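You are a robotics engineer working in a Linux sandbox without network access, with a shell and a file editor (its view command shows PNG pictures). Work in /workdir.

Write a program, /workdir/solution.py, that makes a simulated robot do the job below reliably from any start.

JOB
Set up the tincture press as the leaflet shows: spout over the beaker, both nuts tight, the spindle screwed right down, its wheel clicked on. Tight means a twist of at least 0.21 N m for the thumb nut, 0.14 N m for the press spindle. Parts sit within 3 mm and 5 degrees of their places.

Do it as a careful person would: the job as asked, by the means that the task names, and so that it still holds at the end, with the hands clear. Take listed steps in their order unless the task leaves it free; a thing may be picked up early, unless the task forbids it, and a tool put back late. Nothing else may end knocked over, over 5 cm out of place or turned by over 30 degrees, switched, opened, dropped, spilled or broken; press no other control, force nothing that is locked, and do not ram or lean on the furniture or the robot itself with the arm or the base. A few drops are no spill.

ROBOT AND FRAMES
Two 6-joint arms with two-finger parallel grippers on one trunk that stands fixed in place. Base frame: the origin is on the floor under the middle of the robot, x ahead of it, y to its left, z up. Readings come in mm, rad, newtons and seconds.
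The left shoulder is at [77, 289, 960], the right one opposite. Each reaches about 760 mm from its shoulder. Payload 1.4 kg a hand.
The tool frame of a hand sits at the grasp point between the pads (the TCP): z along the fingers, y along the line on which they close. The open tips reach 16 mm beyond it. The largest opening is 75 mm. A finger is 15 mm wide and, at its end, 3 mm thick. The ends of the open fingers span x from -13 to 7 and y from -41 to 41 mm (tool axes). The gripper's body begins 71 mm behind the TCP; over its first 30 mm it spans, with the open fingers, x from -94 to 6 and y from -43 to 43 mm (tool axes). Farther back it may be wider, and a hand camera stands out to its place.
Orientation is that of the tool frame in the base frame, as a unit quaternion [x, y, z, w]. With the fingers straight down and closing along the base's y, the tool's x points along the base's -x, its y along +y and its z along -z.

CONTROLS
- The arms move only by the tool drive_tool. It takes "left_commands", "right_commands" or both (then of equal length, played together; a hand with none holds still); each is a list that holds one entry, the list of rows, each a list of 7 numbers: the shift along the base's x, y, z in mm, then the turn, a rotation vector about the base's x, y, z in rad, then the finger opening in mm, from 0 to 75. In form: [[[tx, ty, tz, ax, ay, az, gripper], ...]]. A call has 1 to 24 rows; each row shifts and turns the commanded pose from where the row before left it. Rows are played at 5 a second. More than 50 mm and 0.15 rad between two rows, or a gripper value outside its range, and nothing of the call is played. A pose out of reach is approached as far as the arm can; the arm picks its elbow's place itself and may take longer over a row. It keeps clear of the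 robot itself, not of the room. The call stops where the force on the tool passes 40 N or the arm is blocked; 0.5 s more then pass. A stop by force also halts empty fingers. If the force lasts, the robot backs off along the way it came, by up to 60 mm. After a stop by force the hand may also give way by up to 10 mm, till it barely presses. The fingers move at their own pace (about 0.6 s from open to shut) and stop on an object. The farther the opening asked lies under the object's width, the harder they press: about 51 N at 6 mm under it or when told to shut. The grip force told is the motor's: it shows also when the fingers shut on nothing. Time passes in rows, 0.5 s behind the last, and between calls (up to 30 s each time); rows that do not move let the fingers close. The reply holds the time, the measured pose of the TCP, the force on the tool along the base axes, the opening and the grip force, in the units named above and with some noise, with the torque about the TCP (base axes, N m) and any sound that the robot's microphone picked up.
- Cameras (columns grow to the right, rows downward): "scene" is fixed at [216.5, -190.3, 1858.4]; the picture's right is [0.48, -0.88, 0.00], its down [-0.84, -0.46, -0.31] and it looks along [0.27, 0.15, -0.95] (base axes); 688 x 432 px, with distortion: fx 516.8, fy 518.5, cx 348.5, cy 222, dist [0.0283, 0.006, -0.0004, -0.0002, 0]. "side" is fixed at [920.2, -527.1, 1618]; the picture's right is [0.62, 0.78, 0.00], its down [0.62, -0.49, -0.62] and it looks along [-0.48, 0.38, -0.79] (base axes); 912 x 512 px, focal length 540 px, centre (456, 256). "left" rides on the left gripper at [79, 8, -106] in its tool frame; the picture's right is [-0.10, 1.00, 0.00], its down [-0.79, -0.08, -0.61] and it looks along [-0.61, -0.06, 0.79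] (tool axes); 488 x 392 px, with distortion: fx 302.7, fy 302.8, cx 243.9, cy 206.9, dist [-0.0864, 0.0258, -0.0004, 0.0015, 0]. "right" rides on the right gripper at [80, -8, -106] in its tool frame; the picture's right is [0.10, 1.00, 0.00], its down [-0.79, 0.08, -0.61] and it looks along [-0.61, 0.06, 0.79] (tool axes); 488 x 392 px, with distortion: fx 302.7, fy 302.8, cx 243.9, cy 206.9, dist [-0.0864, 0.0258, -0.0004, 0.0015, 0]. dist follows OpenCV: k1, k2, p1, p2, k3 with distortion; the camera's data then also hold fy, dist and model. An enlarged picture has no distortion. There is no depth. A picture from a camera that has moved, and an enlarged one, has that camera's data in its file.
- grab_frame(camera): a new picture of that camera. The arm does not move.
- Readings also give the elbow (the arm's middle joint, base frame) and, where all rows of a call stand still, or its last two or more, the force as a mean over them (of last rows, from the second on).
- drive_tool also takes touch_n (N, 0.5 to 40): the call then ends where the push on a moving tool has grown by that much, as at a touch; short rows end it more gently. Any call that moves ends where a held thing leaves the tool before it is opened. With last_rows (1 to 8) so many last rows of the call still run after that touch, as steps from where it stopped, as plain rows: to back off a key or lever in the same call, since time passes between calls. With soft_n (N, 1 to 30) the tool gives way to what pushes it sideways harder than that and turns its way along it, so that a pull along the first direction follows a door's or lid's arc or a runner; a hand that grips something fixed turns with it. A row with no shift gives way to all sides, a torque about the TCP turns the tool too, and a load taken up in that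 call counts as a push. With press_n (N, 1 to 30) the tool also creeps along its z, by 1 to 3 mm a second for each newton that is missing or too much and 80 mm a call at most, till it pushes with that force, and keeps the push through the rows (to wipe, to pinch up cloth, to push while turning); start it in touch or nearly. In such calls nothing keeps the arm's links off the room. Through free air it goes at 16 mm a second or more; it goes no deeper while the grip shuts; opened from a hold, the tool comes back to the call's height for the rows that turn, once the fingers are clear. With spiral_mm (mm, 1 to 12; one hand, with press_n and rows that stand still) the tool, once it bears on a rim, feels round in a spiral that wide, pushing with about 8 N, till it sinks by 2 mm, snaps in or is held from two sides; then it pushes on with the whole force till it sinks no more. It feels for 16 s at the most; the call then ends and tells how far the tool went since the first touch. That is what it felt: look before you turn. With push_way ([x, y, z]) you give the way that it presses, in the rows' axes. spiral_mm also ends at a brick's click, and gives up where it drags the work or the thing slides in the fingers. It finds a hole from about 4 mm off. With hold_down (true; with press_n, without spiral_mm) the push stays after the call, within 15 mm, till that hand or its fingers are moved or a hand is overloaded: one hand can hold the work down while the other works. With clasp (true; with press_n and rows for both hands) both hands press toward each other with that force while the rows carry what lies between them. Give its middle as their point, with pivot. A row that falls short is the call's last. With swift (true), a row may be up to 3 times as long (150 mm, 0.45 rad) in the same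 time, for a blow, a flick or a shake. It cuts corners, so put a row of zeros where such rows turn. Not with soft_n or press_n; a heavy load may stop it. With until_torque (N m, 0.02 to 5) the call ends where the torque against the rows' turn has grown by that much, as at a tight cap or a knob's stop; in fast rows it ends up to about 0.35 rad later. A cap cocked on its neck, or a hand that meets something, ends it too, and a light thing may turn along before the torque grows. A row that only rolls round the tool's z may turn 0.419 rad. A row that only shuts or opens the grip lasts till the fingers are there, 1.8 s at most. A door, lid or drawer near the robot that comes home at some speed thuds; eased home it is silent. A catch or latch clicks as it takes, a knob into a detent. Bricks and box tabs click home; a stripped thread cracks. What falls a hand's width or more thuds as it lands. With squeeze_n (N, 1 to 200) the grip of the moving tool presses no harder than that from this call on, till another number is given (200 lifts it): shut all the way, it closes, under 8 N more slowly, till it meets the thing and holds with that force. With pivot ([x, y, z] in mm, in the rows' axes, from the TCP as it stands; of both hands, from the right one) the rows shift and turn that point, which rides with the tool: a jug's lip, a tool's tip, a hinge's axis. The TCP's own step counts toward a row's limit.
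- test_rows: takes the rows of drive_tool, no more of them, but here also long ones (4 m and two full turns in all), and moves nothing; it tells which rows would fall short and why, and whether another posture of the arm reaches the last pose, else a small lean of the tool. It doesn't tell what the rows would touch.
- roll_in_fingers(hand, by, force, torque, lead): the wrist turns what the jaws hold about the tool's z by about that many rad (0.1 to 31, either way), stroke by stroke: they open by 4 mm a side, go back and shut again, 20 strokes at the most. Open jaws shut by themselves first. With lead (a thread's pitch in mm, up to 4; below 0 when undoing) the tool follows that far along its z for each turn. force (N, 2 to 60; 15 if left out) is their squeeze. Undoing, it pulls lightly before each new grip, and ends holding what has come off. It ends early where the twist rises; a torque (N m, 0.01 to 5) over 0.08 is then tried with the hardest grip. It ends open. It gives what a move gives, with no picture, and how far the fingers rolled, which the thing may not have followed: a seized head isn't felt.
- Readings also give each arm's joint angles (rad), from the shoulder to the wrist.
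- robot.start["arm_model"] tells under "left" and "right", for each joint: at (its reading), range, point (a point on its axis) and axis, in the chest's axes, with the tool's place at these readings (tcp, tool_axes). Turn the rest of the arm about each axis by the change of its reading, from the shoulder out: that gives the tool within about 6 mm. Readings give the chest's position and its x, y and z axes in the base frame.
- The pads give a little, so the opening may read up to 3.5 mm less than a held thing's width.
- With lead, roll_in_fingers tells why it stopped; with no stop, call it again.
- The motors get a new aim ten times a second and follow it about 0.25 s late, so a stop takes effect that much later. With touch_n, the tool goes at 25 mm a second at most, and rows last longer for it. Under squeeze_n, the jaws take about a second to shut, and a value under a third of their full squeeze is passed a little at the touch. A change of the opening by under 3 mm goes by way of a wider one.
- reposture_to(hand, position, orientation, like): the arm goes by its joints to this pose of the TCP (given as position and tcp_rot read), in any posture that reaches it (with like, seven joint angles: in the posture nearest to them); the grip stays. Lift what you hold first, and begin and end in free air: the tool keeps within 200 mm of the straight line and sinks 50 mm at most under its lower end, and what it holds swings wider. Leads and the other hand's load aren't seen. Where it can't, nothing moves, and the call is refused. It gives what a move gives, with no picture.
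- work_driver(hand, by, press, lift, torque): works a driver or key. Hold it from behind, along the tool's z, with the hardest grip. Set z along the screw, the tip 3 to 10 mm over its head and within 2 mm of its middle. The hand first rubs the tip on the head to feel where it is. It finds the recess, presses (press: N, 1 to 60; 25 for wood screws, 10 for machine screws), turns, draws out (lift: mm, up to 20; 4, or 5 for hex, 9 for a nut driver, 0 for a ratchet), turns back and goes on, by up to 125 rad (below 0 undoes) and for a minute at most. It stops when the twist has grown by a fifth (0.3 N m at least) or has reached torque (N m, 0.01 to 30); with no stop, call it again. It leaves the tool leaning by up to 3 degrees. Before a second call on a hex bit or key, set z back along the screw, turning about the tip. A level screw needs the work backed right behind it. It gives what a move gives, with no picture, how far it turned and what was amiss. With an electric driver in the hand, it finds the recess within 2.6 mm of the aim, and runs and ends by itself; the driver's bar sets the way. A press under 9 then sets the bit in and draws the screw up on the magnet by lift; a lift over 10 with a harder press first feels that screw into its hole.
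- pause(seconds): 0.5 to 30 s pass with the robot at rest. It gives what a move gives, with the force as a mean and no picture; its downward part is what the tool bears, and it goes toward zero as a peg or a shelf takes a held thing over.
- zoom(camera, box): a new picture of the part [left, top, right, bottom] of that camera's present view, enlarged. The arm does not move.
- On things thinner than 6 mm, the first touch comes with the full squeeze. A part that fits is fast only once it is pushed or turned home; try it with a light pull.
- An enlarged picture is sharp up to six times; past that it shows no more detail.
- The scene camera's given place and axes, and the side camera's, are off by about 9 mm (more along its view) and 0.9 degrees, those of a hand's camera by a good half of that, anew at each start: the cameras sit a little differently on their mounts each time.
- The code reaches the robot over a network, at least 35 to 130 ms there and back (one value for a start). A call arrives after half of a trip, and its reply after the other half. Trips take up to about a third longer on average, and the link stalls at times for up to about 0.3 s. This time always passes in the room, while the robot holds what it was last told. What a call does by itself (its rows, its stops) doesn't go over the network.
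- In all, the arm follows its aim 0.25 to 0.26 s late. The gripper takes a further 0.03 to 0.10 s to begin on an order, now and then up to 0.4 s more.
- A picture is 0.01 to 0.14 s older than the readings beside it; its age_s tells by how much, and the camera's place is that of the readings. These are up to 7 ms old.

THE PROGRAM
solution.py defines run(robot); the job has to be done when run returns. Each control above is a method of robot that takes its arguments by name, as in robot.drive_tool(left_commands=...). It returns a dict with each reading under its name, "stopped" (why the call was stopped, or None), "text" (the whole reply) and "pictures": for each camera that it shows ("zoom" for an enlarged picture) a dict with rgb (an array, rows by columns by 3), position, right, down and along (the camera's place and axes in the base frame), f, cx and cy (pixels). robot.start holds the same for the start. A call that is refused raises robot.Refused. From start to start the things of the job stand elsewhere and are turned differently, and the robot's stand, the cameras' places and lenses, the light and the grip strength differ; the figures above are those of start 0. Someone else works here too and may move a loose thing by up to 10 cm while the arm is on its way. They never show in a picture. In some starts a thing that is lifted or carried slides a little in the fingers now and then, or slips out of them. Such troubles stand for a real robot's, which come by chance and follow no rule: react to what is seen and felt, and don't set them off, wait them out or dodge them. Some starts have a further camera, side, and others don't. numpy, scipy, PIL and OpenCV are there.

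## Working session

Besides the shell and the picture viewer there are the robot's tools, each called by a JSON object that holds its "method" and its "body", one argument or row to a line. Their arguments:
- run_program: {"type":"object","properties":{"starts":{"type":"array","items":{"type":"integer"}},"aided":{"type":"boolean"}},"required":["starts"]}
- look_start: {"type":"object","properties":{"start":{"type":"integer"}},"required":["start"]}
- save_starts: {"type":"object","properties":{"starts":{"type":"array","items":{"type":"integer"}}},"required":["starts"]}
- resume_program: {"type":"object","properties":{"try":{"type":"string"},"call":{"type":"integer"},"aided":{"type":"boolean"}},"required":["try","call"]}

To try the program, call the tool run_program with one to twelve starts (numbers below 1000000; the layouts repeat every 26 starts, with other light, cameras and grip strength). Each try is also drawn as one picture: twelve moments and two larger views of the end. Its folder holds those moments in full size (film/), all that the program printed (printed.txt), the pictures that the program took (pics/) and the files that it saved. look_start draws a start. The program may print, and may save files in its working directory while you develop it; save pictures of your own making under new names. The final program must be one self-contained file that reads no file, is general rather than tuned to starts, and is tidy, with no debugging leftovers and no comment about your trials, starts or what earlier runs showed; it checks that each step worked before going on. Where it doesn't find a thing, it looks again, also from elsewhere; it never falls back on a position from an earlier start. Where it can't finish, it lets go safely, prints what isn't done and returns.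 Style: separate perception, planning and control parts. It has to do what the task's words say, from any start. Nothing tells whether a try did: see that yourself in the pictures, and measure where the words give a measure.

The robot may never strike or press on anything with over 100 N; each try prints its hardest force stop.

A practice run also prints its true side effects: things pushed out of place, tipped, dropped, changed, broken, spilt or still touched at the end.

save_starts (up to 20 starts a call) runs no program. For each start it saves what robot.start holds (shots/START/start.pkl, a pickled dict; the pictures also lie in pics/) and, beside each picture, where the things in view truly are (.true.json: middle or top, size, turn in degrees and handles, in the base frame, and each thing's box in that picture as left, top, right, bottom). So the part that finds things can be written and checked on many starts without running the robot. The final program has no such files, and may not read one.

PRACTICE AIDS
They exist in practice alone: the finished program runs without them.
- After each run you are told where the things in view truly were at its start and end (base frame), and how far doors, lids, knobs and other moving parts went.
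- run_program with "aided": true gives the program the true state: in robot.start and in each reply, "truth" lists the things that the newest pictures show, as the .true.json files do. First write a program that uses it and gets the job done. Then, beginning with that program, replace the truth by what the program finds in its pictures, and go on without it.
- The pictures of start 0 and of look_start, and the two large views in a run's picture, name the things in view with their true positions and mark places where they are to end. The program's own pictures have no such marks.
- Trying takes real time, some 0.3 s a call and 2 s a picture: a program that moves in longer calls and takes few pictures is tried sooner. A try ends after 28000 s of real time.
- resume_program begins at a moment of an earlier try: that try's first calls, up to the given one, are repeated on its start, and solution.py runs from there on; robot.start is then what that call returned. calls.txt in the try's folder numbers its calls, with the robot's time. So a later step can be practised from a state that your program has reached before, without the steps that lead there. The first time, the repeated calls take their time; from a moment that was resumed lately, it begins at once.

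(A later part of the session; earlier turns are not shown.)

```bash
cd /workdir; cat src/20_vision.py src/30_survey.py
```

```text
# ======================================================================================
# Perception: pictures and outline fitting
# ======================================================================================

DIRECTIONS = 8


def given_camera_pose(data):
    u, _, vt = np.linalg.svd(np.c_[data['right'], data['down'], data['along']])
    pose = shift(*data['position'])
    pose[:3, :3] = u @ vt
    return pose


class Picture:
    """An undistorted picture with the pose of its camera; a hand's picture also knows the fingers."""

    def __init__(self, rgb, focal, centre, pose, mount=None, opening=0.0):
        self.rgb, self.focal, self.centre, self.pose = rgb, focal, np.array(centre) - 0.5, pose
        self.mount, self.opening = mount, opening
        self.size = np.array(rgb.shape[1::-1])
        self.blank = np.zeros(rgb.shape[:2], bool)

    @cached_property
    def halved(self):
        half = Picture(cv2.resize(self.rgb, None, fx=0.5, fy=0.5, interpolation=cv2.INTER_AREA), self.focal / 2,
                       (self.centre + 0.5) / 2, self.pose, self.mount, self.opening)
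        half.blank = self.blank[::2, ::2][:half.size[1], :half.size[0]]
        return half

    def move_camera(self, move):
        self.pose = self.halved.pose = move @ self.pose

    def blank_out(self, points):
        """Leaves the hull of the points out of account."""
        if ((points - self.eye) @ self.pose[:3, 2]).min() > 20:
            hull = cv2.convexHull(self.pixels(points).clip(-1e4, 1e4).astype(np.int32))
            self.blank = cv2.fillConvexPoly(self.blank.astype(np.uint8), hull, 1) > 0

    def sees(self, thing):
        """Whether nearly all of the thing lies in the picture and outside its blanks."""
        pixels = self.pixels(apply(thing.pose, thing.shape.skin))
        x, y = pixels[self.shows(pixels)].astype(int).T
        return (~self.blank[y, x]).sum() > 0.85 * len(pixels)

    @property
    def eye(self):
        return self.pose[:3, 3]

    def pixels(self, points):
        local = (points - self.eye) @ self.pose[:3, :3]
        return local[..., :2] / np.maximum(local[..., 2:], 1.0) * self.focal + self.centre

    def shows(self, pixels, border=4):
        return ((pixels > border) & (pixels < self.size - 1 - border)).all(-1)

    def on_level(self, pixels, height):
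        """Where the rays through the pixels meet a level plane."""
        flat = (np.asarray(pixels, float) - self.centre) / self.focal
        rays = np.concatenate([flat, np.ones_like(flat[..., :1])], -1) @ self.pose[:3, :3].T
        return self.eye + rays * (height - self.eye[2]) / rays[..., 2:]

    def scale(self, point):
        """Pixels for each mm at a point."""
        return self.focal / max((point - self.eye) @ self.pose[:3, 2], 30.0)

    @cached_property
    def gradients(self):
        """Products (xx, xy, yy) of the colour gradients, in units of a just noticeable edge."""
        image = cv2.GaussianBlur(self.rgb.astype(np.float32), (0, 0), 0.8)
        gx, gy = cv2.Sobel(image, -1, 1, 0, scale=1 / 8), cv2.Sobel(image, -1, 0, 1, scale=1 / 8)
        level = cv2.GaussianBlur(image.mean(2), (0, 0), 6) + 8
        products = np.dstack([(gx * gx).sum(2), (gx * gy).sum(2), (gy * gy).sum(2)]) / level[..., None]
        products[self.blank] = 0
        grain = np.median((products[::4, ::4, 0] + products[::4, ::4, 2])[~self.blank[::4, ::4]])
        return products / np.float32(0.12 + 4 * grain)

    @cached_property
    def edge_maps(self):
        """For each direction of the normal, how well each pixel lies on such an edge (0 to 1)."""
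        xx, xy, yy = cv2.split(self.gradients)
        maps = []
        for angle in np.arange(DIRECTIONS) * np.pi / DIRECTIONS:
            c, s = np.float32(np.cos(angle)), np.float32(np.sin(angle))
            across = c * c * xx + 2 * c * s * xy + s * s * yy
            maps.append(cv2.GaussianBlur(across / (across + 1.5) * (across / (xx + yy + 1e-4)) ** 3, (0, 0), 1.2))
        return maps

    def nearest_edges(self, pixels, normals, width):
        """For each point, the distance along its normal to the best edge nearby, and that edge's weight."""
        steps = np.arange(-int(2.5 * width) - 2, int(2.5 * width) + 3, dtype=np.float32)
        where = (pixels[:, None] + steps[:, None] * normals[:, None]).astype(np.float32)
        xx, xy, yy = cv2.split(cv2.remap(self.gradients, where[..., 0], where[..., 1], cv2.INTER_LINEAR))
        c, s = normals[:, :1], normals[:, 1:]
        across = np.maximum(c * c * xx + 2 * c * s * xy + s * s * yy, 0)
        strength = np.sqrt(across)
        before, here, after = strength[:, :-2], strength[:, 1:-1], strength[:, 2:]
        peak = (here >= before) & (here > after)
        offset = steps[1:-1] + peak * 0.5 * (before - after) / np.minimum(before - 2 * here + after, -1e-6)
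        quality = (across / (across + 1) * (across / (xx + yy + 1e-4)) ** 3)[:, 1:-1]
        weight = peak * quality * np.exp(-0.5 * (offset / width) ** 2)
        best = np.arange(len(pixels)), weight.argmax(1)
        return offset[best], weight[best]


def visible_edges(picture, things, hiders=(), spacing=5.0):
    """Points and directions of those edges of the things that the picture can show."""
    points, tangents = [], []
    for thing in things:
        step = 1.5 ** round(np.log(spacing / picture.scale(thing.middle)) / np.log(1.5))
        p, t = thing.shape.outline(place(inverse(thing.pose), picture.eye), step)
        points.append(apply(thing.pose, p))
        tangents.append(t @ thing.pose[:3, :3].T)
    points, tangents = np.vstack(points), np.vstack(tangents)
    seen = picture.shows(picture.pixels(points))
    for thing in (*things, *hiders):
        back = inverse(thing.pose)
        seen[seen] = ~thing.shape.hides(apply(back, points[seen]), place(back, picture.eye))
    if picture.mount is not None:
        to_tool = picture.mount @ inverse(picture.pose)
        seen &= ~behind_fingers(apply(to_tool, points), picture.mount[:3, 3], picture.opening)
    return points[seen], tangents[seen]


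def edge_normals(picture, points, tangents):
    pixels = picture.pixels(points)
    along = picture.pixels(points + 0.1 * tangents) - pixels
    return pixels, along[:, ::-1] * [1, -1] / (norm(along, axis=1, keepdims=True) + 1e-12)


def moved(things, move):
    return [Thing(thing.kind, move @ thing.pose) for thing in things]


def fit(pictures, things, frame, doubt, hiders=(), widths=(6, 4, 2.5, 1.5, 1.2)):
    """The rigid motion that lays the things' edges on those of the pictures, and how well they lie (0 to 1).

    things may also hold a list for each picture. doubt holds the expected size of the three turns
    and three shifts, in the axes of frame.
    """
    prior = np.diag(1 / np.array(doubt, float) ** 2)
    groups = things if isinstance(things[0], list) else [things] * len(pictures)
    change, to_frame, score = np.eye(4), inverse(frame), 0.0
    for width in widths:
        start = frame @ change @ to_frame
        edges = [(picture, *visible_edges(picture, moved(group, start), hiders))
                 for picture, group in zip(pictures, groups)]
        edges = [entry for entry in edges if len(entry[1]) >= 8]
        if not edges:
            return np.eye(4), 0.0
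        for _ in range(3):
            since = frame @ change @ to_frame @ inverse(start)
            matrix, vector, weights = prior.copy(), -prior @ as_vector(change), []
            for picture, points, tangents in edges:
                points = apply(since, points)
                pixels, normals = edge_normals(picture, points, tangents @ since[:3, :3].T)
                offset, weight = picture.nearest_edges(pixels, normals, width)
                slope = np.c_[normals * picture.focal, -((pixels - picture.centre) * normals).sum(1)]
                slope /= ((points - picture.eye) @ picture.pose[:3, 2])[:, None]
                slope = slope @ (to_frame @ picture.pose)[:3, :3].T
                jacobian = np.c_[np.cross(apply(to_frame, points), slope), slope]
                trust = weight / (2 * width) ** 2
                matrix += jacobian.T @ (jacobian * trust[:, None])
                vector += jacobian.T @ (trust * offset)
                weights.append(weight)
            change = motion(np.linalg.solve(matrix, vector)) @ change
            score = float(np.concatenate(weights).mean())
    return frame @ change @ to_frame, score


def slide_search(picture, things, reach, hiders=(), level=True):
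    """The shift (level, or across the view), up to reach mm, under which the edges match best, and that match."""
    points, tangents = visible_edges(picture, things, hiders)
    if len(points) < 8:
        return np.eye(4), 0.0
    middle = points.mean(0)
    span = int(reach * picture.scale(middle)) + 1
    pixels, normals = edge_normals(picture, points, tangents)
    pixels = np.round(pixels).astype(int)
    turns = np.round(np.arctan2(normals[:, 1], normals[:, 0]) / np.pi * DIRECTIONS).astype(int) % DIRECTIONS
    low, high = pixels.min(0) - span, pixels.max(0) + span + 1
    start, stop = np.maximum(low, 0), np.minimum(high, picture.size)
    window = np.zeros((DIRECTIONS, *(high - low)[::-1]), np.float32)
    for k, edge_map in enumerate(picture.edge_maps):
        window[k, start[1] - low[1]:stop[1] - low[1], start[0] - low[0]:stop[0] - low[0]] = \
            edge_map[start[1]:stop[1], start[0]:stop[0]]
    total = np.zeros((2 * span + 1, 2 * span + 1), np.float32)
    for (x, y), k in zip(pixels - low - span, turns):
        total += window[k, y:y + 2 * span + 1, x:x + 2 * span + 1]
    y, x = np.unravel_index(total.argmax(), total.shape)
    if level:
        offset = picture.on_level(picture.pixels(middle) + [x - span, y - span], middle[2]) - middle
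    else:
        offset = picture.pose[:3, :2] @ [x - span, y - span] / picture.scale(middle)
    return shift(*offset), float(total.max()) / len(points)


def refine(picture, thing, doubt=(0.005, 0.005, 0.1, 5, 5, 2), hiders=(), widths=(4, 2.5, 1.5, 1.2)):
    """(score, thing) after fitting it to the picture."""
    move, score = fit([picture], [thing], shift(*thing.middle), doubt, hiders, widths)
    return score, Thing(thing.kind, move @ thing.pose)


def slid(picture, thing, reach, hiders=()):
    """(score, thing) after the level shift that matches best."""
    move, score = slide_search(picture, [thing], reach, hiders)
    return score, Thing(thing.kind, move @ thing.pose)


def best_of(found):
    return max(found, key=lambda entry: entry[0])


def locate(picture, part, things, reach):
    """(score, thing) of a loose part within reach of its supposed place among the things."""
    hiders = [thing for thing in things if thing.kind != 'board' and norm(thing.middle - part.middle) < 300]
    part = slid(picture, part, reach, hiders)[1]
    if not part.shape.symmetric or abs(part.pose[2, 2]) < 0.7:
        turns = np.radians(np.arange(-16, 17, 4) if part.kind in ('bar', *REVERSIBLE) else np.arange(0, 360, 4))
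        middle = place(part.pose) if part.kind == 'pan' else part.middle
        part = best_of(slid(picture, Thing(part.kind, turned_about(middle, turn * UP) @ part.pose), 6, hiders)
                       for turn in turns)[1]
    guesses = [rest(part, things, tipping=False)]
    if part.kind == 'nut' and abs(part.pose[2, 2]) > 0.7:
        guesses.append(rest(reversed_part(part), things, tipping=False))
    for x, y in ((0, 0), (5, 0), (-5, 0), (0, 5), (0, -5), (9, 0), (-9, 0), (0, 9), (0, -9)):
        pose = rest(Thing(part.kind, shift(x, y) @ part.pose), things)
        if all(norm(as_vector(inverse(other) @ pose) / [0.1, 0.1, 0.1, 99, 99, 4]) > 1 for other in guesses):
            guesses.append(pose)
    found = []
    for pose in guesses:
        thing = slid(picture, Thing(part.kind, pose), 12, hiders)[1]
        score, thing = refine(picture, thing, (0.04, 0.04, 0.1, 4, 4, 2), hiders, (6, 4, 2.5, 1.5, 1.2))
        seen, whole = (len(visible_edges(picture, [thing], others)[0]) for others in (hiders, ()))
        unrest = norm(as_vector(inverse(thing.pose) @ rest(thing, things)) / [0.3, 0.3, 99, 99, 99, 8])
        unlikely = 0.04 * min(unrest, 1) + 0.07 * (thing.pose[2, 2] < -0.7)
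        found.append((score * np.sqrt(seen / max(whole, 1)) - unlikely, thing))
    return best_of(found)


def locate_placed(picture, part, hiders, reach=8):
    """(score, thing) of a part that sits on the press, perhaps somewhat askew."""
    slide = slide_search(picture, [part], reach, hiders, level=False)[0]
    found = [refine(picture, Thing(part.kind, move @ part.pose), (0.04, 0.04, 0.06, 1.5, 1.5, 2.5), hiders,
                    (6, 4, 2.5, 1.5, 1.2)) for move in (np.eye(4), slide)]
    return found[found[1][0] > found[0][0] + 0.03]


def locate_held(picture, part, tool, hiders=(), loose=False):
    """Pose of a part between the fingers, and how well it fits; a loose one may have swung far round the pads."""
    pads = tool @ shift(z=8)
    best = part.pose, 0.0
    for swing in (None, 0.0) + ((-0.2, 0.2, -0.45, 0.45) if loose else ()):
        guess = pads @ spin('y', swing or 0.0) @ inverse(pads) @ part.pose
        if swing is not None:
            guess = slide_search(picture, [Thing(part.kind, guess)], 7, hiders, level=False)[0] @ guess
        move, score = fit([picture], [Thing(part.kind, guess)], pads, (0.03, 0.06, 0.03, 2, 1.5, 2), hiders)
        if score > best[1] + (0.08 if swing else 0.01):
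            best = move @ guess, score
    return best


def measure_mount(pictures, openings):
    """The camera's true pose in the tool frame from pictures of its fingers (posed in tool axes), and the match."""
    mount, mirror = pictures[0].pose, np.diag([1.0, -1.0, 1.0, 1.0])
    fingers = [[Thing('finger', side @ shift(y=opening / 2)) for side in (np.eye(4), mirror)] for opening in openings]
    move, score = fit(pictures, fingers, mount, [0.007] * 3 + [3, 3, 8], widths=(25, 18, 12, 8, 5, 3, 2, 1.5))
    return inverse(move) @ mount, score


# ======================================================================================
# Perception: finding things in a view of the whole table
# ======================================================================================

TOP_VIEW_SCALE = 1.4


def top_view(tiles, pose, area):
    """Joins enlarged pictures of a camera at pose into one that looks straight down on the points of area."""
    down = shift(*place(pose)) @ spin('z', -np.pi / 2) @ spin('x', np.pi)
    focal = TOP_VIEW_SCALE * (place(pose)[2] - TABLE)
    pixels = Picture(np.zeros((1, 1, 3)), focal, (0.5, 0.5), down).pixels(area)
    centre, size = -pixels.min(0), tuple(int(v) // 2 * 2 for v in np.ptp(pixels, axis=0))
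    total, weight = np.zeros((*size[::-1], 3), np.float32), np.zeros(size[::-1], np.float32)
    for tile in tiles:
        lens = np.array([[tile['f'], 0, tile['cx'] - 0.5], [0, tile['f'], tile['cy'] - 0.5], [0, 0, 1]])
        warp = np.array([[focal, 0, centre[0]], [0, focal, centre[1]], [0, 0, 1]]) @ (inverse(down) @ pose)[:3, :3]
        warp = warp @ inverse(lens)
        rows, columns = (np.minimum(np.arange(n), np.arange(n)[::-1]).clip(0, 20) for n in tile['rgb'].shape[:2])
        share = cv2.warpPerspective(np.outer(rows, columns).astype(np.float32), warp, size) + 1e-5
        total += share[..., None] * cv2.warpPerspective(tile['rgb'], warp, size, flags=cv2.INTER_CUBIC,
                                                        borderMode=cv2.BORDER_REPLICATE)
        weight += share
    picture = Picture((total / weight[..., None]).astype(np.uint8), focal, centre + 0.5, down)
    picture.blank = cv2.dilate((weight < 0.5).astype(np.uint8), np.ones((7, 7))) > 0
    return picture


def grid(frame, low, high, step):
    """Points on the table, about step apart, that fill a rectangle given in a frame."""
    x, y = (np.linspace(a, b, 2 * int(np.ceil((b - a) / step)) + 1)[1::2] for a, b in zip(low, high))
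    return apply(frame, [(a, b, 0) for a in x for b in y])


def candidates(picture, kind, turns, spots, reach, count):
    """The best matches, at different places, of a thing in any of the turns within reach of any of the spots."""
    found = [slid(picture.halved, Thing(kind, shift(*spot) @ turn), reach) for spot in spots for turn in turns]
    best = []
    for _, thing in sorted(found, key=lambda entry: -entry[0]):
        if len(best) < count and all(norm(thing.middle - other.middle) > 15 for other in best):
            best.append(thing)
    return best


def best_match(picture, kind, turns, spots, reach, tilt=0.005):
    """(score, thing) of the one large thing of a kind."""
    return best_of(refine(picture, thing, (tilt, tilt, 0.1, 8, 8, 8), widths=(8, 6, 4, 2.5, 1.5, 1.2))
                   for thing in candidates(picture, kind, turns, spots, reach, 4))


def find_base(picture):
    """The base, and the motion of the camera under which it stands level on the table."""
    score, base = best_match(picture, 'base', yaws(60), grid(shift(z=TABLE), (100, -550), (750, 550), 130), 65, 0.015)
    if score < 0.45:
        raise Setback('the base is not in sight')
    move = turned_about(picture.eye, np.cross(base.pose[:3, 2], UP))
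    move = shift(z=TABLE - place(move @ base.pose)[2]) @ move
    return Thing('base', on_table(*place(move @ base.pose)[:2], heading(base.pose))), move


FIXTURES = [[('ring', 75, -95)], [('block', 65, 110), ('pin', -85, 110), ('pin', -30, 110)]]
BOARD_DISTANCE = 630.0


def find_boards(picture, base):
    """The two boards, which lie side by side with the base between them, and what is fixed on them."""
    score, first = best_match(picture, 'board', yaws(90, np.pi), grid(shift(z=TABLE), (50, -650), (700, 750), 350), 175)
    beyond = first.pose @ shift(np.sign(place(inverse(first.pose) @ base.pose)[0]) * BOARD_DISTANCE)
    turns = spin('z', heading(first.pose) + np.radians(np.arange(-16, 17, 2)))
    other_score, second = best_match(picture, 'board', turns, [place(beyond)], 90)
    if score < 0.45 or other_score < 0.25:
        raise Setback('the boards are not in sight')
    poses = [on_table(*board.middle[:2], heading(board.pose)) for board in (first, second)]
    poses = [pose @ spin('z', np.pi * (pose[:3, 1] @ place(base.pose) < 0)) for pose in poses]
    choices = [[Thing(kind, pose @ shift(x, y, 8)) for pose, group in zip(order, FIXTURES) for kind, x, y in group]
               for order in (poses, poses[::-1])]
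    fixtures = max(choices, key=lambda things: sum(refine(picture, thing, widths=(2, 1.5))[0] for thing in things))
    return [Thing('board', pose) for pose in poses] + fixtures


def workplace(things):
    """A frame on the table in the middle between the boards; its y points away from the robot."""
    a, b = (thing.pose for thing in things if thing.kind == 'board')
    along = (place(a) - place(b)) * np.sign((place(a) - place(b)) @ a[:3, 0])
    return on_table(*(place(a) + place(b))[:2] / 2, np.arctan2(along[1], along[0]))


def find_leaflet(picture, frame):
    turns = spin('z', heading(frame) + np.radians(np.arange(-21, 22, 3)))
    return best_match(picture, 'leaflet', turns, grid(frame, (-180, 200), (180, 480), 40), 20)


def without(picture, things):
    """The picture with the edges of known things, and all of the leaflet's sheet, left blank."""
    blank = picture.blank.astype(np.uint8)
    for x, y in np.round(picture.pixels(visible_edges(picture, things, spacing=2.0)[0])).astype(int):
        cv2.circle(blank, (int(x), int(y)), 3, 1, -1)
    copy = Picture(picture.rgb, picture.focal, picture.centre + 0.5, picture.pose)
    copy.blank = blank > 0
    for thing in things:
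        if thing.kind == 'leaflet':
            copy.blank_out(apply(thing.pose, thing.shape.skin))
    return copy


def colour(picture, thing):
    """Logarithms of red over green, of blue over green and of green within a thing's outline, glare left out."""
    corners = cv2.convexHull(picture.pixels(apply(thing.pose, thing.shape.skin)).astype(np.float32))[:, 0]
    where = corners.mean(0) + np.linspace(0.1, 0.9, 24)[:, None, None] * (corners - corners.mean(0))
    x, y = np.round(where[picture.shows(where)]).astype(int).T
    pixels = picture.rgb[y, x][~picture.blank[y, x]]
    red, green, blue = np.log(pixels[pixels[:, 1] < 240] + 12.0).T
    return np.median([red - green, blue - green, green], axis=1) if len(green) > max(12, len(pixels) / 2) else None


# Each part's colour as it differs from that of the boards, and how far it varies.
COLOURS = {'beaker': ((-0.06, 0.16, -0.5), (0.05, 0.07, 0.35)), 'strainer': ((-0.07, 0.21, -1.0), (0.06, 0.09, 0.45)),
           'pan': ((-0.11, 0.27, 0.0), (0.06, 0.09, 0.5)), 'basket': ((0.02, 0.07, -1.3), (0.07, 0.11, 0.6)),
           'pouch': ((-0.09, 0.0, 0.25), (0.05, 0.11, 0.25)), 'ram': ((0.15, -0.29, -0.27), (0.06, 0.08, 0.22)),
           'sleeve': ((0.06, 0.12, -1.5), (0.11, 0.13, 0.3)), 'bar': ((-0.33, 0.0, -0.9), (0.11, 0.08, 0.3)),
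           'nut': ((0.17, -0.7, -0.3), (0.13, 0.33, 0.5)), 'spindle': ((-0.03, 0.17, -0.35), (0.06, 0.08, 0.35)),
           'wheel': ((1.0, 0.03, -1.25), (0.2, 0.12, 0.35))}
SURE, LIKELY = 0.58, 0.45


def likeness(picture, part, things):
    """What a part's colour adds to the score of its edges."""
    boards = [colour(picture, thing) for thing in things if thing.kind == 'board']
    seen, boards = colour(picture, part), [board for board in boards if board is not None]
    if seen is None or not boards:
        return -0.05
    usual, scatter = COLOURS[part.kind]
    misfit = (((seen - np.mean(boards, 0) - usual) / scatter) ** 2).sum()
    return 0.15 * (part.kind == 'wheel') - np.clip(0.025 * (misfit - 3), 0, 0.45)


def part_candidates(picture, bare, kind, angle, things, area):
    """(score, thing) for the likeliest places in an area of a part that rests at a lean; bare lacks known edges."""
    round_in_plan = SHAPES[kind].symmetric and abs(np.sin(angle)) < 0.1
    turns = yaws(48, np.pi) if kind == 'bar' else yaws(1 if round_in_plan else 8 if kind == 'pan' else 24)
    turns = shift(z=4) @ resting_poses(kind, angle, turns)
    step = 80 if round_in_plan else 170
    spots = grid(*area, step)
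    spots = spots[picture.shows(picture.pixels(spots), -step * picture.scale(spots.mean(0)) / 2)]
    found = []
    for thing in candidates(bare, kind, turns, spots, step / 2 + 3, 12):
        if likeness(picture, thing, things) > -0.3 and not any(overlap(thing, other) for other in things):
            score, thing = locate(picture, thing, things, 4)
            found.append((score + likeness(picture, thing, things), thing))
    return found


def overlap(a, b):
    """Whether two things as found would fill the same room."""
    if 'board' in (a.kind, b.kind) or norm(a.middle - b.middle) > a.shape.radius + b.shape.radius:
        return False
    hulls = [cv2.convexHull(apply(thing.pose, thing.shape.skin)[:, :2].astype(np.float32)) for thing in (a, b)]
    if 'base' in (a.kind, b.kind) or 'leaflet' in (a.kind, b.kind):
        part, large = (a, b) if a.shape.radius < b.shape.radius else (b, a)
        return np.median(large.shape.distance(apply(inverse(large.pose) @ part.pose, part.shape.skin))) < 0
    return cv2.intersectConvexConvex(*hulls)[0] > 0.3 * min(cv2.contourArea(hull) for hull in hulls)


def find_parts(picture, kinds, things, area, plausible):
    """Looks for loose parts of these kinds among the known things; those that don't stand upright come second."""
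    found, rivals, missing = [], [], list(kinds)
    for upright, least in ((True, SURE), (False, LIKELY)):
        bare = without(picture, things + found)
        for kind in dict.fromkeys(missing):
            for angle in np.radians(RESTS[kind][:1] if upright else RESTS[kind]):
                handicap = 0.07 * (angle > 0)
                rivals += [(score - handicap, thing)
                           for score, thing in part_candidates(picture, bare, kind, angle, things + found, area)
                           if plausible(thing)]
        for score, thing in sorted(rivals, key=lambda entry: -entry[0]):
            if score > least and thing.kind in missing and not any(overlap(thing, other) for other in things + found):
                thing.score = score #DBG
                found.append(thing)
                missing.remove(thing.kind)
    D.rivals = rivals #DBG
    return found


def refind(picture, group, reach, turn):
    """The level motion, up to reach mm and about turn rad, that a rigid group of things has made, and its score."""
    middle = group[0].middle
    guesses = []
    for angle in np.arange(-turn, turn + 0.01, 0.1):
        move = turned_about(middle, angle * UP)
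        slide, score = slide_search(picture.halved, moved(group, move), reach)
        guesses.append((score, slide @ move))
    move = best_of(guesses)[1]
    more, score = fit([picture], moved(group, move), shift(*place(move, middle)), (0.001, 0.001, 0.1, 8, 8, 0.5),
                      widths=(8, 6, 4, 2.5, 1.5, 1.2))
    return more @ move, score


def align_camera(picture, things):
    """The motion of a picture's camera under which it sees the known things where they are."""
    move = slide_search(picture.halved, things, 35)[0]
    more = fit([picture], moved(things, move), picture.pose, [0.015] * 3 + [9] * 3, widths=(10, 8, 6, 4, 2.5, 1.5))[0]
    return inverse(more @ move)
```

```bash
cd /workdir; cat src/40_kin.py src/60_arm.py
```

```text
# ======================================================================================
# Planning: the arm's model and its calibration
# ======================================================================================

JOINT_RANGE = np.array([[-2.583, -1.536, 0.035, -1.536, 0.035, -2.059], [3.019, 2.059, 3.054, 1.536, 3.107, 2.059]])
UPPER_ARM, FOREARM_BACK, FOREARM, WRIST, HAND = 264.0, 60.0, 245.0, 74.0, (44.0, 0.0, 166.3)
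SHOULDER_HEIGHT = 960.0

# What is calibrated: the joints' offsets, their sag for each N m and their play, the seat of the hand
# and that of the arm (each a turn and a shift), and the lengths of three links.
OFFSET, SAG, PLAY, FLANGE, ROOT, LENGTH = (slice(first, first + 6) for first in range(0, 36, 6))
USUAL_ERROR = np.r_[np.zeros(6), np.array([0, 0.8, 1.5, 6, 5, 0, 2.5, 0, 0, 0, 1, 1]) / 1000, np.zeros(15)]
ERROR_DOUBT = np.r_[0.02, 0.03, 0.03, 0.04, 0.06, 0.06, np.array([0, 1.5, 2, 4, 4, 0, 1, 0, 0, 0, 1, 1]) / 1000,
                    0.004, 0.004, 0, 1.5, 1.5, 2.5, 0.005, 0.012, 0, 5, 3, 2, 1.5, 1.5, 1.5]
FITTED = np.diag(ERROR_DOUBT)[ERROR_DOUBT > 0]


class ArmModel:
    """Kinematics of one arm with a given error, and the place of the camera on its hand."""

    def __init__(self, side, error, mount=None):
        self.side, self.error, self.mount = side, error, mount
        self.sign = 1 if side == 'right' else -1
        self.root = shift(60, -300 * self.sign, SHOULDER_HEIGHT) @ motion(error[ROOT])
        self.flange = spin('x', -self.sign * np.pi / 2) @ shift(*HAND) @ motion(error[FLANGE])
        self.upper_arm, self.forearm, self.wrist = error[LENGTH] + (UPPER_ARM, FOREARM, WRIST)

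    def with_error(self, error):
        return ArmModel(self.side, error, self.mount)

    def links(self, q):
        """Frames at the shoulder, the elbow, the two wrist joints and the tool."""
        q = np.moveaxis(np.asarray(q), -1, 0)
        shoulder = self.root @ spin('z', self.sign * q[0]) @ shift(20) @ spin('y', q[1])
        elbow = shoulder @ shift(z=self.upper_arm) @ spin('y', q[2])
        pitch = elbow @ shift(-FOREARM_BACK, 0, self.forearm) @ spin('y', q[3])
        wrist = pitch @ shift(z=self.wrist) @ spin('x', self.sign * q[4])
        return shoulder, elbow, pitch, wrist, wrist @ spin('y', q[5]) @ self.flange

    def tool(self, q):
        return self.links(q)[-1]

    def joints(self, tool):
        """Joint angles for tool poses; not a number where the arm is too short."""
        local = inverse(self.root) @ tool @ inverse(self.flange)
        x, y, z = np.moveaxis(local[..., :3, 3], -1, 0)
        azimuth = np.arctan2(y, x)
        local = spin('z', -azimuth) @ local
        roll_axis = local[..., :3, 1] * self.sign
        swing = np.arccos(np.clip(self.sign * roll_axis[..., 1], -1, 1))
        pitch = np.arctan2(roll_axis[..., 0], roll_axis[..., 2]) % (2 * np.pi)
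        rest = spin('x', -self.sign * swing) @ spin('y', -pitch) @ local
        roll = np.arctan2(-rest[..., 2, 0], rest[..., 0, 0])
        out, up = np.hypot(x, y) - 20 - self.wrist * np.sin(pitch), z - self.wrist * np.cos(pitch)
        upper, lower = self.upper_arm, np.hypot(FOREARM_BACK, self.forearm)
        cosine = (out ** 2 + up ** 2 - upper ** 2 - lower ** 2) / (2 * upper * lower)
        bend = np.arccos(np.where(abs(cosine) < 1, cosine, np.nan))
        lift = np.arctan2(out, up) - np.arctan2(lower * np.sin(bend), upper + lower * cosine)
        elbow = bend + np.arctan2(FOREARM_BACK, self.forearm)
        return np.stack([self.sign * azimuth, lift, elbow, pitch - lift - elbow, swing, roll], -1)

    def room(self, q):
        """How far true joint angles are from the ends of their ranges and from the stretched elbow."""
        read = q - self.error[OFFSET]
        room = np.minimum(read - JOINT_RANGE[0], JOINT_RANGE[1] - read)
        room[..., 2] = np.minimum(room[..., 2], (read[..., 2] - 0.45) / 2)
        room[..., 4] = (room[..., 4] - 0.3) / 2
        return np.nan_to_num(room, nan=-1.0).min(-1)

    def load(self, q):
        """Rough torque of the arm's weight on each joint, N m."""
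        shoulder, elbow, pitch, wrist, tool = self.links(q)
        masses = ((1.2, (place(shoulder) + place(elbow)) / 2), (0.9, (place(elbow) + place(pitch)) / 2),
                  (0.45, place(wrist)), (0.8, place(tool, (-44, 0, -110))))
        axes = shoulder[..., :3, 1], elbow[..., :3, 1], pitch[..., :3, 1], self.sign * wrist[..., :3, 0]
        torque = np.zeros(np.shape(q))
        for k, (frame, axis) in enumerate(zip((shoulder, elbow, pitch, wrist), axes)):
            moment = sum(mass * (where - place(frame)) for mass, where in masses[k:])
            torque[..., k + 1] = (np.cross(moment, -9.81e-3 * UP) * axis).sum(-1)
        return torque

    def bias(self, load, slack):
        """True minus read joint angles; slack (-1 to 1) tells which way each joint last took up its play."""
        return self.error[OFFSET] + self.error[SAG] * load - self.error[PLAY] * slack

    def balls(self, q):
        """Centres and radii of balls round the wrist and the forearm."""
        _, elbow, pitch, wrist, _ = (place(frame) for frame in self.links(q))
        centres = [wrist, (wrist + pitch) / 2] + [pitch + (elbow - pitch) * t for t in (0, 0.25, 0.5, 0.75, 1)]
        return np.stack(centres, -2), np.full(7, 48.0)

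    def hulls(self, q, opening):
        """Sets of points whose hulls cover the arm and its hand."""
        shoulder, elbow, pitch, wrist, tool = self.links(q)
        joints = [place(self.root, (0, 0, -100))] + [place(frame) for frame in (shoulder, elbow, pitch, wrist)]
        balls = np.split(hand_balls(opening), [len(FINGER), 2 * len(FINGER)])
        return ([ball_corners(pair, (55, 55)) for pair in zip(joints, joints[1:])]
                + [ball_corners(apply(tool, group[:, :3]), group[:, 3] + 2) for group in balls])


SIGHT_DOUBT = np.array([0.004, 0.004, 0.004, 1.0, 1.0, 1.0])
SIGHT_POINT = shift(0, 0, 70)


def sighting_errors(model, base, read, load, slack, base_in_camera):
    """How far the base, as a camera saw it, lies from its supposed pose, in units of the usual scatter."""
    seen = model.tool(read + model.bias(load, slack)) @ model.mount @ base_in_camera
    return as_vector(inverse(base @ SIGHT_POINT) @ seen @ SIGHT_POINT) / SIGHT_DOUBT


def on_table(x, y, yaw):
    return shift(x, y, TABLE) @ spin('z', yaw)


def calibrate(models, sightings, stands):
    """Fits the arms' errors and the base's stands to all sightings of the base.

    A sighting is (side, number of the stand, read joints, load, slack, base in camera); stands holds the
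    first guess (x, y, yaw) of each place where the base stood. Returns the new models and stands.
    """
    count = len(FITTED)
    guess, stand_doubt = np.array(stands), np.array([25.0, 25.0, 0.1])
    columns = {side: [np.array(column) for column in zip(*[s[1:] for s in sightings if s[0] == side])]
               for side in models}

    def unpack(x):
        errors = USUAL_ERROR + x[:2 * count].reshape(2, count) @ FITTED
        return ({side: models[side].with_error(error) for side, error in zip(models, errors)},
                guess + x[2 * count:].reshape(-1, 3) * stand_doubt)

    def residuals(x):
        trials, places = unpack(x)
        rows = [x]
        for side, model in trials.items():
            if columns[side]:
                stand, *seen = columns[side]
                off = sighting_errors(model, on_table(*places[stand].T), *seen).ravel()
                rows.append(off / (1 + (off / 2) ** 2) ** 0.25)
        return np.concatenate(rows)

    start = [np.linalg.pinv(FITTED.T) @ (model.error - USUAL_ERROR) for model in models.values()]
    return unpack(least_squares(residuals, np.r_[np.ravel(start), np.zeros(guess.size)], method='lm', ftol=1e-3).x)


# ======================================================================================
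# Control: the arms and the cameras
# ======================================================================================

FRICTION_LAG = np.array([4.5, 13, 8, 6.5, 6.5, 5.5]) / 1000
STICK_SLIP = np.array([2, 2.5, 3.5, 3.5, 2.5, 2]) / 1000
ROWS_A_CALL = 24


class Rig:
    """The robot with its two arms; every reply's readings are passed on to them."""

    def __init__(self, robot):
        self.robot = robot
        self.arms = {side: Arm(self, side, robot.start) for side in ('left', 'right')}

    def call(self, name, **arguments):
        try:
            reply = getattr(self.robot, name)(**arguments)
        except self.robot.Refused as refusal:
            raise Setback(f'{name} was refused: {refusal}') from None
        D.call(name, arguments, reply) #DBG
        for arm in self.arms.values():
            if f'{arm.side}_position' in reply:
                arm.note(reply)
        return reply

    def lens(self, camera, pose):
        """A camera's whole view from a pose, good for its geometry only."""
        data = self.robot.start['pictures'][camera]
        return Picture(data['rgb'], data['f'], (data['cx'], data['cy']), pose)

    def zoom(self, camera, pixel, magnification):
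        """An enlarged picture round a pixel of the camera's whole view."""
        size = np.array(self.robot.start['pictures'][camera]['rgb'].shape[1::-1])
        half = size / 2 / np.clip(magnification, 1, 6)
        middle = np.clip(pixel, half, size - half)
        box = [int(round(v)) for v in (*(middle - half), *(middle + half))]
        return self.call('zoom', camera=camera, box=box)['pictures']['zoom']


class Arm:
    """Moves one arm to true poses, making up for its calibrated errors and for the friction in its joints.

    load is the part that the hand holds, posed in tool axes, and grip the way in which it is held.
    """

    def __init__(self, rig, side, start):
        self.rig, self.side = rig, side
        self.nominal = ArmModel(side, 0 * USUAL_ERROR)
        self.model = ArmModel(side, USUAL_ERROR)
        self.read, self.slack = None, np.zeros(6)
        self.note(start)
        self.aim = self.read.copy()
        self.opening = 75.0
        self.load = self.grip = None
        self.model.mount = inverse(self.nominal.tool(self.read)) @ given_camera_pose(start['pictures'][side])

    def note(self, reply):
        read = np.array(reply[f'{self.side}_joint angles'], float)[[0, 1, 3, 4, 5, 6]]
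        places = place(self.nominal.tool(read + np.vstack([np.zeros(6), np.eye(6) * 1e-4])))
        slope = (places[1:] - places[0]).T / 1e-4
        read += slope.T @ np.linalg.solve(slope @ slope.T + 300 ** 2 * np.eye(3) / 4,
                                          reply[f'{self.side}_position'] - places[0])
        if self.read is not None:
            self.slack = np.clip(self.slack + (read - self.read) / np.maximum(self.model.error[PLAY], 1e-3), -1, 1)
        self.read = read
        self.torques = self.model.load(read + self.model.error[OFFSET])
        self.width = reply[f'{self.side}_gripper_width']
        self.force = np.array(reply[f'{self.side}_contact_force'])
        self.moment = np.array(reply[f'{self.side}_moment'])

    @property
    def q(self):
        return self.read + self.model.bias(self.torques, self.slack)

    @property
    def tool(self):
        return self.model.tool(self.q)

    @property
    def held(self):
        """The load, posed in the base frame."""
        return Thing(self.load.kind, self.tool @ self.load.pose)

    def steps(self, waypoints, pace):
        """True joint angles for each row: pace mm a row at most, easing in and out."""
        corners = np.vstack([self.q, waypoints])
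        marks = np.r_[0, np.cumsum(sweep(corners[1:], corners[:-1]))]
        rows = []
        for a, b, start, stop in zip(corners, corners[1:], marks, marks[1:]):
            fine = self.model.tool(a + (b - a) * np.linspace(0, 1, 5)[:, None])
            change = as_vector(inverse(fine[:-1]) @ fine[1:])
            size = 4 * max(norm(change[:, 3:], axis=1).max(), 325 * norm(change[:, :3], axis=1).max(), 1e-3)
            done = 0.0
            while done < 1:
                here = start + done * (stop - start)
                left = marks[-1] - here
                done = min(1.0, done + min(pace, 12 + here, 4 + 0.55 * left) / size)
                rows.append(a + (b - a) * done)
        return np.array(rows)

    def follow(self, waypoints, pace=40.0):
        self.run(self.steps(waypoints, pace))

    def run(self, postures, **options):
        """Goes through true joint angles, a row for each, leading each moving joint by what friction holds it back."""
        way, mark, aims = np.zeros(6), self.q, []
        for q in postures:
            moving = abs(q - mark) > 0.002
            way, mark = np.where(moving, np.sign(q - mark), way), np.where(moving, q, mark)
            read = q - self.model.bias(self.model.load(q), np.where(way != 0, way, self.slack))
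            aims.append(np.where(way != 0, read + FRICTION_LAG * way, self.read))
        return self.command(aims, **options)

    def command(self, aims, **options):
        """Sends the motors' aims. Returns False if a torque that was asked for ended the motion early."""
        if not np.isfinite(aims).all():
            raise Setback(f'the {self.side} arm does not reach')
        aims = np.clip(aims, JOINT_RANGE[0] + 0.004, JOINT_RANGE[1] - 0.004)
        tools = self.nominal.tool(np.array([self.aim, *aims]))
        turns = Rotation.from_matrix(tools[1:, :3, :3] @ np.swapaxes(tools[:-1, :3, :3], 1, 2)).as_rotvec()
        rows = np.c_[np.diff(tools[:, :3, 3], axis=0), turns, np.full(len(turns), self.opening)]
        sizes = np.maximum(norm(rows[:, :3], axis=1) / 49.9, norm(turns, axis=1) / 0.1499)
        parts = np.ceil(sizes / (3 if options.get('swift') else 1) + 1e-9).astype(int)
        rows[:, :6] /= parts[:, None]
        rows = np.repeat(rows, parts, axis=0)
        for part in np.array_split(rows, np.ceil(len(rows) / ROWS_A_CALL)):
            reply = self.drive(part.tolist(), **options)
            trouble = reply['stopped'] or ('a pose was out of reach' if 'out of reach' in reply['text'] else None)
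            if trouble:
                D.p('TROUBLE', D.brief(reply)) #DBG
                self.aim = self.read.copy()
                if 'left the tool' in trouble:
                    self.load = None
                if 'until_torque' in options and 'torque' in trouble:
                    return False
                raise Setback(f'the {self.side} arm was stopped: {trouble}')
        self.aim = np.array(aims[-1])
        D.track(self) #DBG
        return True

    def drive(self, rows, **options):
        return self.rig.call('drive_tool', **{f'{self.side}_commands': [rows]}, **options)

    def line(self, goal):
        """Joint angles along the straight way to a tool pose."""
        change = as_vector(inverse(self.tool) @ goal)
        q = self.model.joints(between(self.tool, goal, 1 + int(max(norm(change[3:]) / 12, norm(change[:3]) / 0.1))))
        if self.model.room(q).min() < 0:
            raise Setback(f'the {self.side} arm does not reach')
        return q

    def move(self, goal, pace=15.0):
        self.follow(self.line(goal), pace)

    def back_off(self):
        """Draws the hand back from what lies between its fingers."""
        for back in (35 * UP, -40 * self.tool[:3, 2], 22 * UP):
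            goal = shift(*back) @ self.tool
            if self.model.room(self.model.joints(goal[None]))[0] > 0.02:
                return self.move(goal)

    def wiggle(self, goal, middle, radius, twist):
        """Circles sideways round a pose and twists about the vertical through middle, to help a part in."""
        beat = np.arange(1, ROWS_A_CALL + 1)
        size, angle = abs(np.sin(np.pi * beat / ROWS_A_CALL)) ** 0.7, beat * 2 * np.pi / 7
        twists = shift(*middle) @ spin('z', twist * size * np.sin(beat * 2 * np.pi / 5)) @ shift(*-middle)
        self.run(self.model.joints(shift(radius * size * np.cos(angle), radius * size * np.sin(angle)) @ twists @ goal))

    def press(self, force):
        """Pushes straight down with a force; returns the reply's text."""
        reply = self.drive([[0.0] * 6 + [self.opening]] * 16, press_n=force, push_way=[0, 0, -1])
        self.aim = self.read.copy()
        return reply['text']

    def error(self, goal, point, q=None):
        """Turn and shift (base axes) from the tool to a pose, taken at a point that rides with the tool."""
        tool = self.model.tool(self.q if q is None else q)
        turn = Rotation.from_matrix(goal[:3, :3] @ np.swapaxes(tool[..., :3, :3], -1, -2)).as_rotvec()
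        return np.concatenate([turn, place(goal, point) - place(tool, point)], -1)

    def fine_step(self, goal, point, weights):
        """Joint steps toward a pose. A joint that moves at all stops a little at random, so few are moved."""
        error = self.error(goal, point) * weights
        slope = (error - self.error(goal, point, self.q + 1e-4 * np.eye(6)) * weights).T / 1e-4
        scatter = (slope ** 2).sum(0)
        best = np.inf, None
        for chosen in map(np.array, itertools.product((False, True), repeat=6)):
            step = np.zeros(6)
            columns = slope[:, chosen]
            step[chosen] = np.linalg.solve(columns.T @ columns + np.diag(0.004 * scatter[chosen]), columns.T @ error)
            cost = ((error - slope @ step) ** 2).sum() + (scatter * chosen * STICK_SLIP ** 2).sum()
            best = min(best, (cost, tuple(step)))
        return np.array(best[1])

    def settle(self, goal, point, weights, within, tries=6):
        """Nudges the tool till its weighted error is small; a joint that sticks is pushed harder."""
        extra = np.zeros(6)
        for _ in range(tries):
            D.p('   settle', self.error(goal, point) * [1e3, 1e3, 1e3, 1, 1, 1], norm(self.error(goal, point) * weights)) #DBG
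            step = self.fine_step(goal, point, weights)
            if norm(self.error(goal, point) * weights) < within or not step.any():
                break
            way, before = np.sign(step), self.read
            extra *= extra * way >= 0
            step += self.model.error[PLAY] * (way - self.slack) * abs(way)
            aim = before + step + FRICTION_LAG * way * np.minimum(0.7 + abs(step) / 0.02, 1) + extra * abs(way)
            self.command(np.linspace(self.aim, aim, 3)[1:])
            extra += 0.0035 * way * ((self.read - before) * way < 0.3 * abs(step))
        return norm(self.error(goal, point) * weights)

    def shoulder_step(self, q, point, drop):
        """The step of the shoulder joint alone that lowers a point of the tool by drop."""
        step = np.array([0, 1.0, 0, 0, 0, 0])
        slope = (place(self.model.tool(q), point) - place(self.model.tool(q + 1e-3 * step), point))[2] / 1e-3
        return step * drop / slope

    def sink(self, point, drop):
        """Lowers the tool by the shoulder alone: with the other joints at rest, it strays least."""
        step = self.shoulder_step(self.q, point, drop)
        first = self.read + FRICTION_LAG * np.sign(step) / 2
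        self.command(np.linspace(first, self.read + step + FRICTION_LAG * np.sign(step), 5))

    def relax(self):
        """Takes the push off whatever the hand touches."""
        self.command([self.read])

    def set_fingers(self, opening, **options):
        self.opening = float(np.clip(opening, 0, 75))
        self.drive([[0.0] * 6 + [self.opening]], **options)

    def picture(self, point, radius):
        """A picture of the hand's camera that holds a ball round the point."""
        mount = self.model.mount
        whole = self.rig.lens(self.side, self.tool @ mount)
        data = self.rig.zoom(self.side, whole.pixels(point), whole.size[1] / 2 / (radius * whole.scale(point)))
        return Picture(data['rgb'], data['f'], (data['cx'], data['cy']), self.tool @ mount, mount, self.width)
```

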